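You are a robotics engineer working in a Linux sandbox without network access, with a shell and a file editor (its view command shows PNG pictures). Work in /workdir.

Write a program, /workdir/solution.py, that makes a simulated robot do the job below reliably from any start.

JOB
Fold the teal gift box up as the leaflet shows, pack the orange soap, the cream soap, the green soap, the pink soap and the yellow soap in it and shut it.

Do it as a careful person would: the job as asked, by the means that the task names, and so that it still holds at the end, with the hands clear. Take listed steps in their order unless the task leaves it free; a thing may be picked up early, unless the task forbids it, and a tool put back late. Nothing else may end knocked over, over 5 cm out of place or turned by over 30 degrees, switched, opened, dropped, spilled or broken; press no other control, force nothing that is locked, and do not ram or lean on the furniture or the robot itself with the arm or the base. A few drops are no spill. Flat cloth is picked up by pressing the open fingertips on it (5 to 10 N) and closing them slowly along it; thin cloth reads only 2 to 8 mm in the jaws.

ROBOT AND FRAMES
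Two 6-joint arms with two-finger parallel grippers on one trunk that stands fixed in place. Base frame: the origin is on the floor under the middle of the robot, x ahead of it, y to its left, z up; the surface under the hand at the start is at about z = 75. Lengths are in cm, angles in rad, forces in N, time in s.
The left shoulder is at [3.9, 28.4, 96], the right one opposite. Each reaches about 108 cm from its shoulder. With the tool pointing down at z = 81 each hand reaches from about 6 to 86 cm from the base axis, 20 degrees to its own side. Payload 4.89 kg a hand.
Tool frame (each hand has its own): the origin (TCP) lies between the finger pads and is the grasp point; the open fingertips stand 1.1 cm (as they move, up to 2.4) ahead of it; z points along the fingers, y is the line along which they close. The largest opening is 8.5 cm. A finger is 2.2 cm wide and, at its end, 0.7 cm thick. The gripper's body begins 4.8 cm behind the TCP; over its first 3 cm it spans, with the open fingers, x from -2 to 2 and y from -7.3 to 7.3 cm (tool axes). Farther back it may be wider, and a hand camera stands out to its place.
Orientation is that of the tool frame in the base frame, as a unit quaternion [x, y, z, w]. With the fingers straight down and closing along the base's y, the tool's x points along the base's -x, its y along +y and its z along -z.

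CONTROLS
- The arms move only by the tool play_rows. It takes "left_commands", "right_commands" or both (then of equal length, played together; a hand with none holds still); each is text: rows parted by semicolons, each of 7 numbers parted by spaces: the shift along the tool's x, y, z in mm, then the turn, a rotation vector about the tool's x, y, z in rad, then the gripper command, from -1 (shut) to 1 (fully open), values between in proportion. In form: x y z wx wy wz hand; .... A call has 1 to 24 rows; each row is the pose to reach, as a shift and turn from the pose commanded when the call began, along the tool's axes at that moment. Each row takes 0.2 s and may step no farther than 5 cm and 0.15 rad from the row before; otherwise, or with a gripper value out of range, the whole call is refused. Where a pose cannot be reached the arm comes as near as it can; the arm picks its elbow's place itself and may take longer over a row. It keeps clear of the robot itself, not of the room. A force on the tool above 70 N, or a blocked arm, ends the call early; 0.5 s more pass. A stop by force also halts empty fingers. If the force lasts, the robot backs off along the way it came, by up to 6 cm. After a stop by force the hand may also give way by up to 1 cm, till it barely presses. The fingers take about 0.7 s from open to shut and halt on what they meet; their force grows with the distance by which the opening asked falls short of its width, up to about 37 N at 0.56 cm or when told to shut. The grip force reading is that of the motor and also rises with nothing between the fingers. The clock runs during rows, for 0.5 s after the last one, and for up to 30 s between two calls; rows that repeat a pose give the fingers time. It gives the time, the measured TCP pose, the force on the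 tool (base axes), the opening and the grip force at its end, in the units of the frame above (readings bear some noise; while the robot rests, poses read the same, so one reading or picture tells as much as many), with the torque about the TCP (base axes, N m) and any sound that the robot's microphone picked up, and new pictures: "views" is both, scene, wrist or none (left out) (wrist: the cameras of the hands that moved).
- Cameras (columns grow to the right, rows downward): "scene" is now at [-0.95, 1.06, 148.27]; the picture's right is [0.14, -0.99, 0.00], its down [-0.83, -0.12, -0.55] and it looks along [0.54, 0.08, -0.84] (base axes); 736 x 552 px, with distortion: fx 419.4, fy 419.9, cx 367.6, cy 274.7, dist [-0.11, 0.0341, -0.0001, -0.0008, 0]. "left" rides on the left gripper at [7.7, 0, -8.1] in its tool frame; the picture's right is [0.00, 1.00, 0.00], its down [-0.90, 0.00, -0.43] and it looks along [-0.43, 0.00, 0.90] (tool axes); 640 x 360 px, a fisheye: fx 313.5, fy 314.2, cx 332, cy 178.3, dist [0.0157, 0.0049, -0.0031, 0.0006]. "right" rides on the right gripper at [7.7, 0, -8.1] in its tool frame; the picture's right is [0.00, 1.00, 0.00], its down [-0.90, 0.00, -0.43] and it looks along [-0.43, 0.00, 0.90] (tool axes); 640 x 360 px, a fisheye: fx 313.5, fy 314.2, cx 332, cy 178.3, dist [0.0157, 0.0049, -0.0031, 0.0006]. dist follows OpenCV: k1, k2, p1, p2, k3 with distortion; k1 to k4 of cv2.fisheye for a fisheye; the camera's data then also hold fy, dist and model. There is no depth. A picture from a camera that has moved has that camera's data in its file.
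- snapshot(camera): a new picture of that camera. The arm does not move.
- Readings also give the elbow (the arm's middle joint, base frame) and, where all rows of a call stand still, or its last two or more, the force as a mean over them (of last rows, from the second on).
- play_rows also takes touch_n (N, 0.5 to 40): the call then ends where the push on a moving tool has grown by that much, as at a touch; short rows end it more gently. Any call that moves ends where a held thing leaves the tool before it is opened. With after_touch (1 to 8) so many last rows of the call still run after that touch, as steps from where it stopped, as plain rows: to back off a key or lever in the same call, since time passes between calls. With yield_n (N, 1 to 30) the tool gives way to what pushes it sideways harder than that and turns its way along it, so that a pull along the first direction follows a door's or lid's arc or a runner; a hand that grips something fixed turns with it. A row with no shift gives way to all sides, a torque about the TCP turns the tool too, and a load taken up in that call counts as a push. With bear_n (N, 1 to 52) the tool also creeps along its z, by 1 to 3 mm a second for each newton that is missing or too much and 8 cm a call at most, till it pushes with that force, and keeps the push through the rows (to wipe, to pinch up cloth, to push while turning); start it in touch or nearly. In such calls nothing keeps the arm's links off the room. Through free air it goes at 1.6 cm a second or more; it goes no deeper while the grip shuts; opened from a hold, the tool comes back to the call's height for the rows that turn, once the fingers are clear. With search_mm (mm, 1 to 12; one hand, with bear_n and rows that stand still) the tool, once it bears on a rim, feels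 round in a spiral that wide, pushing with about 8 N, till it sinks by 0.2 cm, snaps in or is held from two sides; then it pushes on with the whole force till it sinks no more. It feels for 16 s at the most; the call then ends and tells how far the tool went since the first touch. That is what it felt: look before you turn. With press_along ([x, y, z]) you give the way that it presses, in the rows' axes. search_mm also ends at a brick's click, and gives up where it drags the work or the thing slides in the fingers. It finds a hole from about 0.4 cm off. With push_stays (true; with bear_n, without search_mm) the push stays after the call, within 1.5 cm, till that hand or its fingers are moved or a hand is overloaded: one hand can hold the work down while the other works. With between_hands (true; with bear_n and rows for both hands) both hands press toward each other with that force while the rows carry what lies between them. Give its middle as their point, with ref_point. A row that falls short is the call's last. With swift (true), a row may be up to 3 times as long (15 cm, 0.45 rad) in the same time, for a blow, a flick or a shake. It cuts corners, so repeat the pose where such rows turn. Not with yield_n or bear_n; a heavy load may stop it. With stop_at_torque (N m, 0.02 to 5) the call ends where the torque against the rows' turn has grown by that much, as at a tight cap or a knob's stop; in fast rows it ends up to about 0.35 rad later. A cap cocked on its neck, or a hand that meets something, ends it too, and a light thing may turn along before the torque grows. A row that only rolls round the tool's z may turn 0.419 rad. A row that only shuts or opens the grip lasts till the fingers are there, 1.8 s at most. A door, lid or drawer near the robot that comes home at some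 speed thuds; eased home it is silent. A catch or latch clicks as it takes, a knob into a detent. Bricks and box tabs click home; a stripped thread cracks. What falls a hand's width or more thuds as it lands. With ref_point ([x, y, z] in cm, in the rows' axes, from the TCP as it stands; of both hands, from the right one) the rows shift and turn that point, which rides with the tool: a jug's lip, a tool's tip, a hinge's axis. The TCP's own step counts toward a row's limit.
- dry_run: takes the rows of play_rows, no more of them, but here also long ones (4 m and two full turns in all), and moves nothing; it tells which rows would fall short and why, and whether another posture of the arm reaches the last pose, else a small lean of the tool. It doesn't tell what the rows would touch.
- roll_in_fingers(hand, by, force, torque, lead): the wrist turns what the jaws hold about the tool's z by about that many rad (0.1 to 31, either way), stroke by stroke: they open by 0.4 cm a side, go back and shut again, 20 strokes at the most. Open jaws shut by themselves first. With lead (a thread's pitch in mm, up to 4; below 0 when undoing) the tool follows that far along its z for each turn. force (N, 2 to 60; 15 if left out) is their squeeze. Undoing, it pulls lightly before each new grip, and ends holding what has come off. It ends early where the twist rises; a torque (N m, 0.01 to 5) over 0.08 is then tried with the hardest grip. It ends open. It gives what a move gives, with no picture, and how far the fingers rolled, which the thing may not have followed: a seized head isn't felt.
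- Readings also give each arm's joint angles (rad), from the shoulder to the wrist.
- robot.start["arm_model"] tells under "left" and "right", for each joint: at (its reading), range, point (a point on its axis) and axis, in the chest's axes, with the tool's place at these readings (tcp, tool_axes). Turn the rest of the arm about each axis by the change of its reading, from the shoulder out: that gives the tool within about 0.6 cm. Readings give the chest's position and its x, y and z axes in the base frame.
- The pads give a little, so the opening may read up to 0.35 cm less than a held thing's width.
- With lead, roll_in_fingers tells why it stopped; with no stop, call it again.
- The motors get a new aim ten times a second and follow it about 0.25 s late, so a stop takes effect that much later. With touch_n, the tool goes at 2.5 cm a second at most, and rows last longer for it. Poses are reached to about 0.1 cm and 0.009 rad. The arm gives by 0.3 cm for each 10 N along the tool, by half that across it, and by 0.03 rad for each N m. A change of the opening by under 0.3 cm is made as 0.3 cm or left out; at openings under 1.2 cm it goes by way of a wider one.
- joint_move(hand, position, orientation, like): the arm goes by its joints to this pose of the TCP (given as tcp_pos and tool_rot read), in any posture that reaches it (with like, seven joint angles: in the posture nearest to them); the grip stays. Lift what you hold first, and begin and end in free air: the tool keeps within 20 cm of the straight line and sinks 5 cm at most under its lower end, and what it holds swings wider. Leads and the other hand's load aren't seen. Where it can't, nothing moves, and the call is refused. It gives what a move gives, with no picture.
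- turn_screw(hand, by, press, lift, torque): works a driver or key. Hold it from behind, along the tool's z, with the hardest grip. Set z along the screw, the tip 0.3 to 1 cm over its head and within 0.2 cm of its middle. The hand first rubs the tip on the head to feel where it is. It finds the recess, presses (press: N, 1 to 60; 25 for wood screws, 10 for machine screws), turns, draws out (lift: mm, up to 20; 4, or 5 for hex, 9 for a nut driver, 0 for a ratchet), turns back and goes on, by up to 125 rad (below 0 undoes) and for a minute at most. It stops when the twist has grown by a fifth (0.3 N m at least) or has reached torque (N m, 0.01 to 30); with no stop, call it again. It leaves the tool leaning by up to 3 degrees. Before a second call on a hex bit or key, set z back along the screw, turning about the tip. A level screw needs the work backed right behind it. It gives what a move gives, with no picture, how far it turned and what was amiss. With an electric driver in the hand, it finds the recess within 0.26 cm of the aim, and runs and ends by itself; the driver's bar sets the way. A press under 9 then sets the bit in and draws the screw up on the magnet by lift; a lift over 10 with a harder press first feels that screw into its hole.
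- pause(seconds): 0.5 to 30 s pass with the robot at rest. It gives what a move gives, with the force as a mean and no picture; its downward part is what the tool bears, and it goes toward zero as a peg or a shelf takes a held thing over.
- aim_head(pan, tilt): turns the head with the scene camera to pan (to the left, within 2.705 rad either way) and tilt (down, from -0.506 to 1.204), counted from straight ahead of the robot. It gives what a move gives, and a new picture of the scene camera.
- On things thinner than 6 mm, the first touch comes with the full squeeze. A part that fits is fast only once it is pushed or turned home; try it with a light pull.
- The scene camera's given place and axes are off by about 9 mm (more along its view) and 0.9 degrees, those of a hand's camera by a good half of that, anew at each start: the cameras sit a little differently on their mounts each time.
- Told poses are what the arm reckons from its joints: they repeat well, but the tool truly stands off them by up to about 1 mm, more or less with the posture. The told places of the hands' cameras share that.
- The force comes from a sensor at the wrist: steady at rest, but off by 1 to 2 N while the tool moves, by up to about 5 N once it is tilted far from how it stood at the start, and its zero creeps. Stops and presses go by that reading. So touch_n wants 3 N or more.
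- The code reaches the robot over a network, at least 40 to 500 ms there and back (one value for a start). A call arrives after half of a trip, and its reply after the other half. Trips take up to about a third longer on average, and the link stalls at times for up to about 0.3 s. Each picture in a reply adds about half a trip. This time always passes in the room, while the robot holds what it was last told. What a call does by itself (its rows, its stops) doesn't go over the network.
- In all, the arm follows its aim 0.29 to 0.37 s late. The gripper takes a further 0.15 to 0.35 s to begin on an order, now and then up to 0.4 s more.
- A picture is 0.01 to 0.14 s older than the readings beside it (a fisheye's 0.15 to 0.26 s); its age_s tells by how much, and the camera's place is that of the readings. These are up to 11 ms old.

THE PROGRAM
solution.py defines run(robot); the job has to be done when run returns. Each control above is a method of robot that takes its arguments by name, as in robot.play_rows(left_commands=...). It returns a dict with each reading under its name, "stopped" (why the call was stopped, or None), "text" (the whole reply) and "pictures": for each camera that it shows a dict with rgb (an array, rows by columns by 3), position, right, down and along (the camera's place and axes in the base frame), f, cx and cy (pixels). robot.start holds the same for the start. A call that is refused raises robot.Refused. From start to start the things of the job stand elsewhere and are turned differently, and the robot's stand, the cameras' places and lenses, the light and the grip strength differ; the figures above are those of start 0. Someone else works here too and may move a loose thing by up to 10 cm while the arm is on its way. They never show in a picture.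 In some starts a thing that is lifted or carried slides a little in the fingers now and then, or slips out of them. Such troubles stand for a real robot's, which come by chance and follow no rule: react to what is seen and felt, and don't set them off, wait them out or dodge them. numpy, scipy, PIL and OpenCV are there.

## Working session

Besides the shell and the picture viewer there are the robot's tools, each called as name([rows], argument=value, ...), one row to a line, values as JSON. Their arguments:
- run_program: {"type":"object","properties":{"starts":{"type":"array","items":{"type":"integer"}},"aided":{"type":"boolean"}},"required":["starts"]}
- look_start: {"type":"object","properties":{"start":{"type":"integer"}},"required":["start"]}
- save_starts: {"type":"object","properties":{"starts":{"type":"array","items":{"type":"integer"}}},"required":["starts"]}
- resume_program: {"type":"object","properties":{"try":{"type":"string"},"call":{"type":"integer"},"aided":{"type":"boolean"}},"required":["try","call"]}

Start 0 reads:
time: 0.0
left_tcp_pos: [64.26, 19.6, 105.54]
left_tool_rot: [0.001, 1.0, 0.0, -0.001]
left_ft_force: [0.0, 0.0, 0.0]
left_moment: [0.0, 0.0, 0.0]
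left_opening: 8.51
left_grip_force: 0.1
left_joint angles: [0.15, 0.297, 0.0, 1.452, 1.747, 1.571, 0.15]
left_elbow: [18.21, 39.4, 136.69]
right_tcp_pos: [53.15, -34.09, 102.61]
right_tool_rot: [0.001, 1.0, 0.0, 0.0]
right_ft_force: [0.0, 0.0, 0.0]
right_moment: [0.0, 0.0, 0.0]
right_opening: 8.51
right_grip_force: 0.1
right_joint angles: [-0.117, -0.037, 0.0, 1.909, 1.873, 1.571, -0.117]
right_elbow: [4.49, -41.11, 138.49]
chest position: [0.0, -0.0, 95.99]
chest axes: [[1.0, 0.0, 0.0], [0.0, 1.0, 0.0], [0.0, 0.0, 1.0]]
head pan, tilt: [0.138, 0.991]
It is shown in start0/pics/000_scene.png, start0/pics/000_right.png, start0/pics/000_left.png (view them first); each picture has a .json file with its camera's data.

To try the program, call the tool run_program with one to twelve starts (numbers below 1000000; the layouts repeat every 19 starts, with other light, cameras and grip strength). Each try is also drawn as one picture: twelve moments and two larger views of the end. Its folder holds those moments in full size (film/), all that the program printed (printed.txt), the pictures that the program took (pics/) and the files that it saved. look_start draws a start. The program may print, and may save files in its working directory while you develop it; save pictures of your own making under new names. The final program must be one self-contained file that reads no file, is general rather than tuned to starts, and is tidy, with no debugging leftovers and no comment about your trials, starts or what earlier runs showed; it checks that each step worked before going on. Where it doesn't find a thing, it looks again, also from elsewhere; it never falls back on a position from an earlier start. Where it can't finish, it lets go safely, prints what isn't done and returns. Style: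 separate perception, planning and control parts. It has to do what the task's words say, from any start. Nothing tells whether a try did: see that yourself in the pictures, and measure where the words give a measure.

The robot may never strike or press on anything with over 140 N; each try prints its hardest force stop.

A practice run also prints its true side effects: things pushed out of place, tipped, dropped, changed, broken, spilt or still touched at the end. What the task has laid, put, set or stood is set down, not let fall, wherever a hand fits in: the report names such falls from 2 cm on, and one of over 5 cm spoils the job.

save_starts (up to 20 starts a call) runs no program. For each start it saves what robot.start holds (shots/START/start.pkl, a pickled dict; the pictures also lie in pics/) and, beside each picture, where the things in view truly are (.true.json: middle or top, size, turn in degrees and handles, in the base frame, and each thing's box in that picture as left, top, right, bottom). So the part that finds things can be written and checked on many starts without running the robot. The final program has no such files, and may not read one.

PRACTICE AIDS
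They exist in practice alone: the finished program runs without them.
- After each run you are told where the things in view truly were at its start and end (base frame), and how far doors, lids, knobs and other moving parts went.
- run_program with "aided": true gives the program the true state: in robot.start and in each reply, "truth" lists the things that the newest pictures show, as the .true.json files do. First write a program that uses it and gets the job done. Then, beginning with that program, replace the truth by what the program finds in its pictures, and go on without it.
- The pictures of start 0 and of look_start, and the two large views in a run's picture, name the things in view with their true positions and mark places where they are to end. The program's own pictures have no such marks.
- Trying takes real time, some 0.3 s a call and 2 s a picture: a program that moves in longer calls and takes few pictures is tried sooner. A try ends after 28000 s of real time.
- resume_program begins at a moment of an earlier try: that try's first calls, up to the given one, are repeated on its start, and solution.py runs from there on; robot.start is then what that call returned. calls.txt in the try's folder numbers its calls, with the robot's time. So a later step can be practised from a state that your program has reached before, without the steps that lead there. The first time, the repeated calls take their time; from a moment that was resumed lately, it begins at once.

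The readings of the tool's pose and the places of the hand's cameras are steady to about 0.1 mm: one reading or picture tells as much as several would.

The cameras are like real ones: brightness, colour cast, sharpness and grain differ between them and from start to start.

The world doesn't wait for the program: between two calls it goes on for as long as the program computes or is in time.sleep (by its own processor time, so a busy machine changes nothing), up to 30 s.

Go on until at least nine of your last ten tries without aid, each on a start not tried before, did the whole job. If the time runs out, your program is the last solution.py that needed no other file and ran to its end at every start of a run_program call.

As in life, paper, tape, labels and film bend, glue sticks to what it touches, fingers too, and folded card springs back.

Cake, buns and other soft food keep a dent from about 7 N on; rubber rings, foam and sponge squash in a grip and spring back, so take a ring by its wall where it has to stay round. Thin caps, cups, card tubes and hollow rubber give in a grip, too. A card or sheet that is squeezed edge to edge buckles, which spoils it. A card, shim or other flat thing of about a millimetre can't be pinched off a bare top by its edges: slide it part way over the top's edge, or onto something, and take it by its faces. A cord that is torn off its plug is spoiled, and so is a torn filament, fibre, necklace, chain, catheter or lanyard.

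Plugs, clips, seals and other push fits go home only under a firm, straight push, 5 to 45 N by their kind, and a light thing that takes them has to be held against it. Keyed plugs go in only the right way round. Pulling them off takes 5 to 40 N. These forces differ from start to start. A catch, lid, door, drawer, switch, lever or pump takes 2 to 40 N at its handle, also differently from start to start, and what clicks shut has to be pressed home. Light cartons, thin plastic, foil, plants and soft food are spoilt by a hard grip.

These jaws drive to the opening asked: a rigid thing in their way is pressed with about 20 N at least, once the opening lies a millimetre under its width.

```bash
cd /workdir; ls -laR . | head -50; cat start0/pics/*.json; nproc; python3 -c "import cv2, scipy, numpy; print(cv2.__version__, scipy.__version__, numpy.__version__)"
```

```text
.:
total 16
drwxr-xr-x  4 agent agent 4096 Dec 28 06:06 .
drwxr-xr-x 22 root  root  4096 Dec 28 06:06 ..
drwxr-xr-x  2 agent agent 4096 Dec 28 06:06 pics
drwxr-xr-x  3 agent agent 4096 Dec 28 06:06 start0

./pics:
total 8
drwxr-xr-x 2 agent agent 4096 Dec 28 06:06 .
drwxr-xr-x 4 agent agent 4096 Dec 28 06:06 ..

./start0:
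total 12
drwxr-xr-x 3 agent agent 4096 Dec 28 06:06 .
drwxr-xr-x 4 agent agent 4096 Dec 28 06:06 ..
drwxr-xr-x 2 agent agent 4096 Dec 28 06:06 pics

./start0/pics:
total 1168
drwxr-xr-x 2 agent agent   4096 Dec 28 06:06 .
drwxr-xr-x 3 agent agent   4096 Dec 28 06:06 ..
-rw-r--r-- 1 agent agent    269 Jan  1  1970 000_left.json
-rw-r--r-- 1 agent agent 346392 Jan  1  1970 000_left.png
-rw-r--r-- 1 agent agent    266 Jan  1  1970 000_right.json
-rw-r--r-- 1 agent agent 324490 Jan  1  1970 000_right.png
-rw-r--r-- 1 agent agent    272 Jan  1  1970 000_scene.json
-rw-r--r-- 1 agent agent 495859 Jan  1  1970 000_scene.png
{"position": [56.51, 19.6, 113.61], "right": [0.0015, 1.0, -0.0007], "down": [0.9037, -0.001, 0.4282], "along": [0.4282, -0.0012, -0.9037], "f": 313.5, "cx": 332.0, "cy": 178.3, "fy": 314.2, "dist": [0.0157, 0.0049, -0.0031, 0.0006], "model": "fisheye", "age_s": 0.254}{"position": [45.44, -33.99, 110.8], "right": [0.001, 1.0, -0.0011], "down": [0.9028, -0.0004, 0.43], "along": [0.43, -0.0014, -0.9028], "f": 313.5, "cx": 332.0, "cy": 178.3, "fy": 314.2, "dist": [0.0157, 0.0049, -0.0031, 0.0006], "model": "fisheye", "age_s": 0.215}{"position": [-0.95, 1.06, 148.27], "right": [0.1374, -0.9905, 0.0], "down": [-0.8288, -0.115, -0.5477], "along": [0.5425, 0.0752, -0.8367], "f": 419.4, "cx": 367.6, "cy": 274.7, "fy": 419.9, "dist": [-0.11, 0.0341, -0.0001, -0.0008, 0], "model": "radial", "age_s": 0.031}2
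4.12.0 1.16.1 2.3.5
```

View /workdir/start0/pics/000_scene.png

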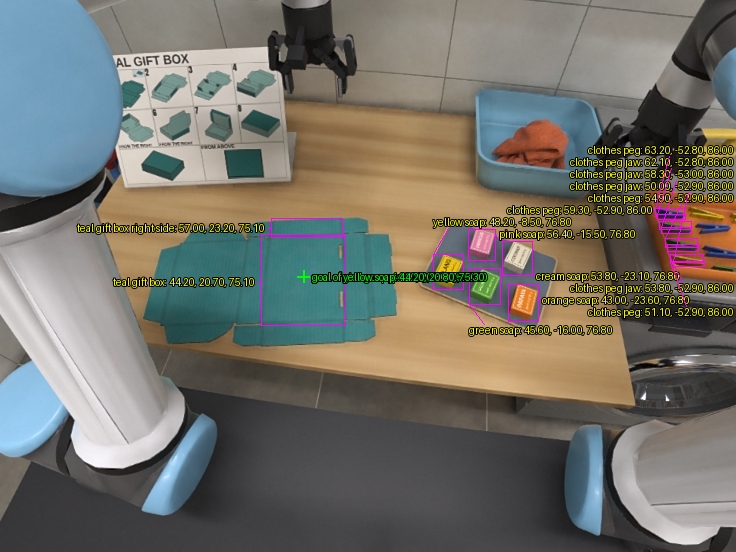

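View /workdir/start0/pics/000_right.png

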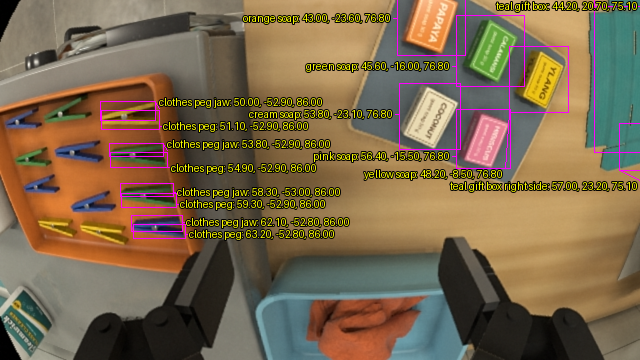

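View /workdir/start0/pics/000_left.png

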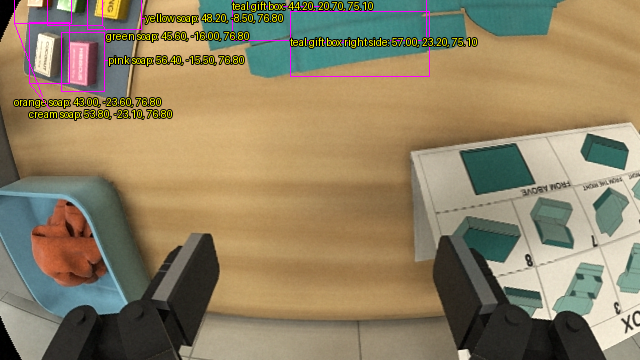

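save_starts(starts=[0,1,2,3,4,5,6,7,8,9,10,11,12,13,14,15,16,17,18])

```text
shots/0: start.pkl, pics/000_scene.true.json, pics/000_right.true.json, pics/000_left.true.json
shots/1: start.pkl, pics/000_scene.true.json, pics/000_right.true.json, pics/000_left.true.json
shots/2: start.pkl, pics/000_scene.true.json, pics/000_right.true.json, pics/000_left.true.json
shots/3: start.pkl, pics/000_scene.true.json, pics/000_right.true.json, pics/000_left.true.json
shots/4: start.pkl, pics/000_scene.true.json, pics/000_right.true.json, pics/000_left.true.json
shots/5: start.pkl, pics/000_scene.true.json, pics/000_right.true.json, pics/000_left.true.json
shots/6: start.pkl, pics/000_scene.true.json, pics/000_right.true.json, pics/000_left.true.json
shots/7: start.pkl, pics/000_scene.true.json, pics/000_right.true.json, pics/000_left.true.json
shots/8: start.pkl, pics/000_scene.true.json, pics/000_right.true.json, pics/000_left.true.json
shots/9: start.pkl, pics/000_scene.true.json, pics/000_right.true.json, pics/000_left.true.json
shots/10: start.pkl, pics/000_scene.true.json, pics/000_right.true.json, pics/000_left.true.json
shots/11: start.pkl, pics/000_scene.true.json, pics/000_right.true.json, pics/000_left.true.json
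shots/12: start.pkl, pics/000_scene.true.json, pics/000_right.true.json, pics/000_left.true.json
shots/13: start.pkl, pics/000_scene.true.json, pics/000_right.true.json, pics/000_left.true.json
shots/14: start.pkl, pics/000_scene.true.json, pics/000_right.true.json, pics/000_left.true.json
shots/15: start.pkl, pics/000_scene.true.json, pics/000_right.true.json, pics/000_left.true.json
shots/16: start.pkl, pics/000_scene.true.json, pics/000_right.true.json, pics/000_left.true.json
shots/17: start.pkl, pics/000_scene.true.json, pics/000_right.true.json, pics/000_left.true.json
shots/18: start.pkl, pics/000_scene.true.json, pics/000_right.true.json, pics/000_left.true.json
```

```bash
cd /workdir; ls -R shots/0; cat shots/0/pics/000_scene.true.json; echo; python3 -c "
import pickle
d=pickle.load(open('shots/0/start.pkl','rb'))
for k,v in d.items():
    if k=='pictures':
        for c,p in v.items(): print(c,{a:(b if a!='rgb' else b.shape) for a,b in p.items()})
    else: print(k,repr(v))
"
python3 -c "
from PIL import Image
import glob
for n,rng in enumerate([range(0,6),range(6,12),range(12,19)]):
    W=Image.new('RGB',(736*3,552*((len(rng)+2)//3)))
    for i,s in enumerate(rng):
        W.paste(Image.open(f'shots/{s}/pics/000_scene.png'),((i%3)*736,(i//3)*552))
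    W.save(f'/tmp/m{n}.png')
"
```

```text
shots/0:
pics
start.pkl

shots/0/pics:
000_left.json
000_left.png
000_left.true.json
000_right.json
000_right.png
000_right.true.json
000_scene.json
000_scene.png
000_scene.true.json
{"time_s": 0.0, "things": [{"name": "teal gift box", "centre": [44.2, 20.7, 75.1], "size": [21.3, 16.3, 0.3], "yaw": 11.0, "tilt": 0, "foot_top_z": [75.0, 75.3], "box": [261, 234, 345, 325]}, {"name": "orange soap", "centre": [43.0, -23.6, 76.8], "size": [6.0, 4.2, 2.2], "yaw": -16.0, "tilt": 0, "foot_top_z": [75.7, 77.9], "box": [508, 284, 538, 321]}, {"name": "teal gift box inside", "top": [44.2, 20.8, 75.3], "size": [18.6, 12.6], "yaw": 11.0}, {"name": "cream soap", "centre": [53.8, -23.1, 76.8], "size": [6.0, 4.2, 2.2], "yaw": -23.0, "tilt": 0, "foot_top_z": [75.7, 77.9], "box": [502, 241, 532, 275]}, {"name": "green soap", "centre": [45.6, -16.0, 76.8], "size": [6.0, 4.2, 2.2], "yaw": -21.0, "tilt": 0, "foot_top_z": [75.7, 77.9], "box": [469, 268, 500, 304]}, {"name": "pink soap", "centre": [56.4, -15.5, 76.8], "size": [6.0, 4.2, 2.2], "yaw": -14.0, "tilt": 0, "foot_top_z": [75.7, 77.9], "box": [468, 229, 495, 260]}, {"name": "yellow soap", "centre": [48.2, -8.5, 76.8], "size": [6.0, 4.2, 2.2], "yaw": -18.0, "tilt": 0, "foot_top_z": [75.7, 77.9], "box": [433, 254, 463, 289]}, {"name": "clothes peg jaw", "centre": [53.8, -52.9, 86.0], "moves": "turns", "axis": [0.01, 0.0, -1.0], "pivot": [54.3, -53.3, 85.9], "now": -0.0, "shut_open": [0.0, 18.0], "box": [667, 244, 698, 251]}, {"name": "clothes peg", "centre": [54.9, -52.9, 86.0], "size": [6.8, 1.0, 1.1], "yaw": -92.0, "tilt": 1, "foot_top_z": [85.4, 86.5], "box": [665, 238, 697, 247]}, {"name": "clothes peg", "centre": [51.1, -52.9, 86.0], "size": [6.8, 1.0, 1.1], "yaw": -89.0, "tilt": 1, "foot_top_z":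 [85.4, 86.5], "box": [670, 254, 703, 262]}, {"name": "clothes peg jaw", "centre": [50.0, -52.9, 86.0], "moves": "turns", "axis": [0.01, 0.0, -1.0], "pivot": [50.5, -53.3, 85.9], "now": -0.0, "shut_open": [0.0, 18.0], "box": [673, 261, 704, 266]}, {"name": "clothes peg jaw", "centre": [58.3, -53.0, 86.0], "moves": "turns", "axis": [0.01, 0.0, -1.0], "pivot": [58.8, -53.3, 85.9], "now": -0.0, "shut_open": [0.0, 18.0], "box": [661, 227, 691, 233]}, {"name": "clothes peg", "centre": [59.3, -52.9, 86.0], "size": [6.8, 1.0, 1.1], "yaw": -91.0, "tilt": 1, "foot_top_z": [85.4, 86.5], "box": [659, 221, 691, 229]}, {"name": "clothes peg jaw", "centre": [62.1, -52.8, 86.0], "moves": "turns", "axis": [0.01, 0.0, -1.0], "pivot": [62.7, -53.2, 85.9], "now": -0.0, "shut_open": [0.0, 18.0], "box": [657, 214, 685, 219]}, {"name": "clothes peg", "centre": [63.2, -52.8, 86.0], "size": [6.8, 1.0, 1.1], "yaw": -89.0, "tilt": 1, "foot_top_z": [85.4, 86.5], "box": [655, 208, 684, 214]}, {"name": "teal gift box right side", "centre": [57.0, 23.2, 75.1], "moves": "turns", "axis": [0.19, -0.98, 0.0], "pivot": [54.6, 22.7, 75.1], "now": 0.0, "shut_open": [90.0, 0.0], "box": [271, 218, 342, 237]}]}
stopped None
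text 'time: 0.0\nleft_tcp_pos: [64.26, 19.6, 105.54]\nleft_tool_rot: [0.001, 1.0, 0.0, -0.001]\nleft_ft_force: [0.0, 0.0, 0.0]\nleft_moment: [0.0, 0.0, 0.0]\nleft_opening: 8.51\nleft_grip_force: 0.1\nleft_joint angles: [0.15, 0.297, 0.0, 1.452, 1.747, 1.571, 0.15]\nleft_elbow: [18.21, 39.4, 136.69]\nright_tcp_pos: [53.15, -34.09, 102.61]\nright_tool_rot: [0.001, 1.0, 0.0, 0.0]\nright_ft_force: [0.0, 0.0, 0.0]\nright_moment: [0.0, 0.0, 0.0]\nright_opening: 8.51\nright_grip_force: 0.1\nright_joint angles: [-0.117, -0.037, 0.0, 1.909, 1.873, 1.571, -0.117]\nright_elbow: [4.49, -41.11, 138.49]\nchest position: [0.0, -0.0, 95.99]\nchest axes: [[1.0, 0.0, 0.0], [0.0, 1.0, 0.0], [0.0, 0.0, 1.0]]\nhead pan, tilt: [0.138, 0.991]'
time 0.0
left_tcp_pos [64.26, 19.6, 105.54]
left_tool_rot [0.001, 1.0, 0.0, -0.001]
left_ft_force [0.0, 0.0, 0.0]
left_moment [0.0, 0.0, 0.0]
left_opening 8.51
left_grip_force 0.1
left_joint angles [0.15, 0.297, 0.0, 1.452, 1.747, 1.571, 0.15]
left_elbow [18.21, 39.4, 136.69]
right_tcp_pos [53.15, -34.09, 102.61]
right_tool_rot [0.001, 1.0, 0.0, 0.0]
right_ft_force [0.0, 0.0, 0.0]
right_moment [0.0, 0.0, 0.0]
right_opening 8.51
right_grip_force 0.1
right_joint angles [-0.117, -0.037, 0.0, 1.909, 1.873, 1.571, -0.117]
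right_elbow [4.49, -41.11, 138.49]
chest position [0.0, -0.0, 95.99]
chest axes [[1.0, 0.0, 0.0], [0.0, 1.0, 0.0], [0.0, 0.0, 1.0]]
head pan, tilt [0.138, 0.991]
scene {'position': array([ -0.95,   1.06, 148.27]), 'right': array([ 0.1374, -0.9905,  0.    ]), 'down': array([-0.8288, -0.115 , -0.5477]), 'along': array([ 0.5425,  0.0752, -0.8367]), 'f': 419.4, 'cx': 367.6, 'cy': 274.7, 'fy': 419.9, 'dist': array([-1.10e-01,  3.41e-02, -1.00e-04, -8.00e-04,  0.00e+00]), 'model': 'radial', 'age_s': 0.031, 'rgb': (552, 736, 3)}
right {'position': array([ 45.44, -33.99, 110.8 ]), 'right': array([ 0.001 ,  1.    , -0.0011]), 'down': array([ 9.028e-01, -4.000e-04,  4.300e-01]), 'along': array([ 0.43  , -0.0014, -0.9028]), 'f': 313.5, 'cx': 332.0, 'cy': 178.3, 'fy': 314.2, 'dist': array([ 0.0157,  0.0049, -0.0031,  0.0006]), 'model': 'fisheye', 'age_s': 0.215, 'rgb': (360, 640, 3)}
left {'position': array([ 56.51,  19.6 , 113.61]), 'right': array([ 1.5e-03,  1.0e+00, -7.0e-04]), 'down': array([ 0.9037, -0.001 ,  0.4282]), 'along': array([ 0.4282, -0.0012, -0.9037]), 'f': 313.5, 'cx': 332.0, 'cy': 178.3, 'fy': 314.2, 'dist': array([ 0.0157,  0.0049, -0.0031,  0.0006]), 'model': 'fisheye', 'age_s': 0.254, 'rgb': (360, 640, 3)}
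arm_model {'left': {'at': [0.15097, 0.29601, 0.0, 1.45176, 1.74655, 1.57045, 0.1494], 'range': [[-2.96706, 2.96706], [-1.65806, 1.95477], [0.0, 0.0], [0.03491, 2.86234], [-1.15192, 4.76475], [-2.96706, 2.96706], [-3.05433, 3.05433]], 'point': [[6.0, 42.0, 0.0], [3.93, 28.36, 0.0], [3.93, 28.36, 0.0], [18.15, 39.44, 40.65], [56.3, 33.64, 33.75], [54.39, 21.09, 33.75], [64.26, 19.58, 23.74]], 'axis': [[0.0, 0.0, -1.0], [0.1504, 0.9886, 0.0], [0.0, 0.0, 0.0], [0.1504, 0.9886, 0.0], [-0.1504, -0.9886, 0.0], [0.9886, -0.1504, -0.0011], [0.0012, 0.0002, 1.0]], 'slides': [False, False, False, False, False, False, False], 'tcp': [64.25, 19.58, 9.54], 'tool_axes': [[-1.0, 0.0015, 0.0012], [0.0015, 1.0, -0.0002], [-0.0012, -0.0002, -1.0]]}, 'right': {'at': [-0.11711, -0.03648, 0.0, 1.90887, 1.87309, 1.57132, -0.11606], 'range': [[-2.96706, 2.96706], [-1.65806, 1.95477], [0.0, 0.0], [0.03491, 2.86234], [-1.15192, 4.76475], [-2.96706, 2.96706], [-3.05433, 3.05433]], 'point': [[6.0, -42.0, 0.0], [7.61, -28.29, 0.0], [7.61, -28.29, 0.0], [4.55, -41.12, 42.47], [41.72, -45.5, 30.83], [43.2, -32.88, 30.83], [53.14, -34.06, 20.83]], 'axis': [[0.0, 0.0, 1.0], [0.1168, 0.9932, 0.0], [0.0, 0.0, 0.0], [0.1168, 0.9932, 0.0], [-0.1168, -0.9932, 0.0], [-0.9932, 0.1168, -0.0007], [0.0006, -0.0007, -1.0]], 'slides': [False, False, False, False, False, False, False], 'tcp': [53.15, -34.07, 6.63], 'tool_axes': [[-1.0, 0.0009, -0.0006], [0.0009, 1.0, -0.0007], [0.0006, -0.0007, -1.0]]}}
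```

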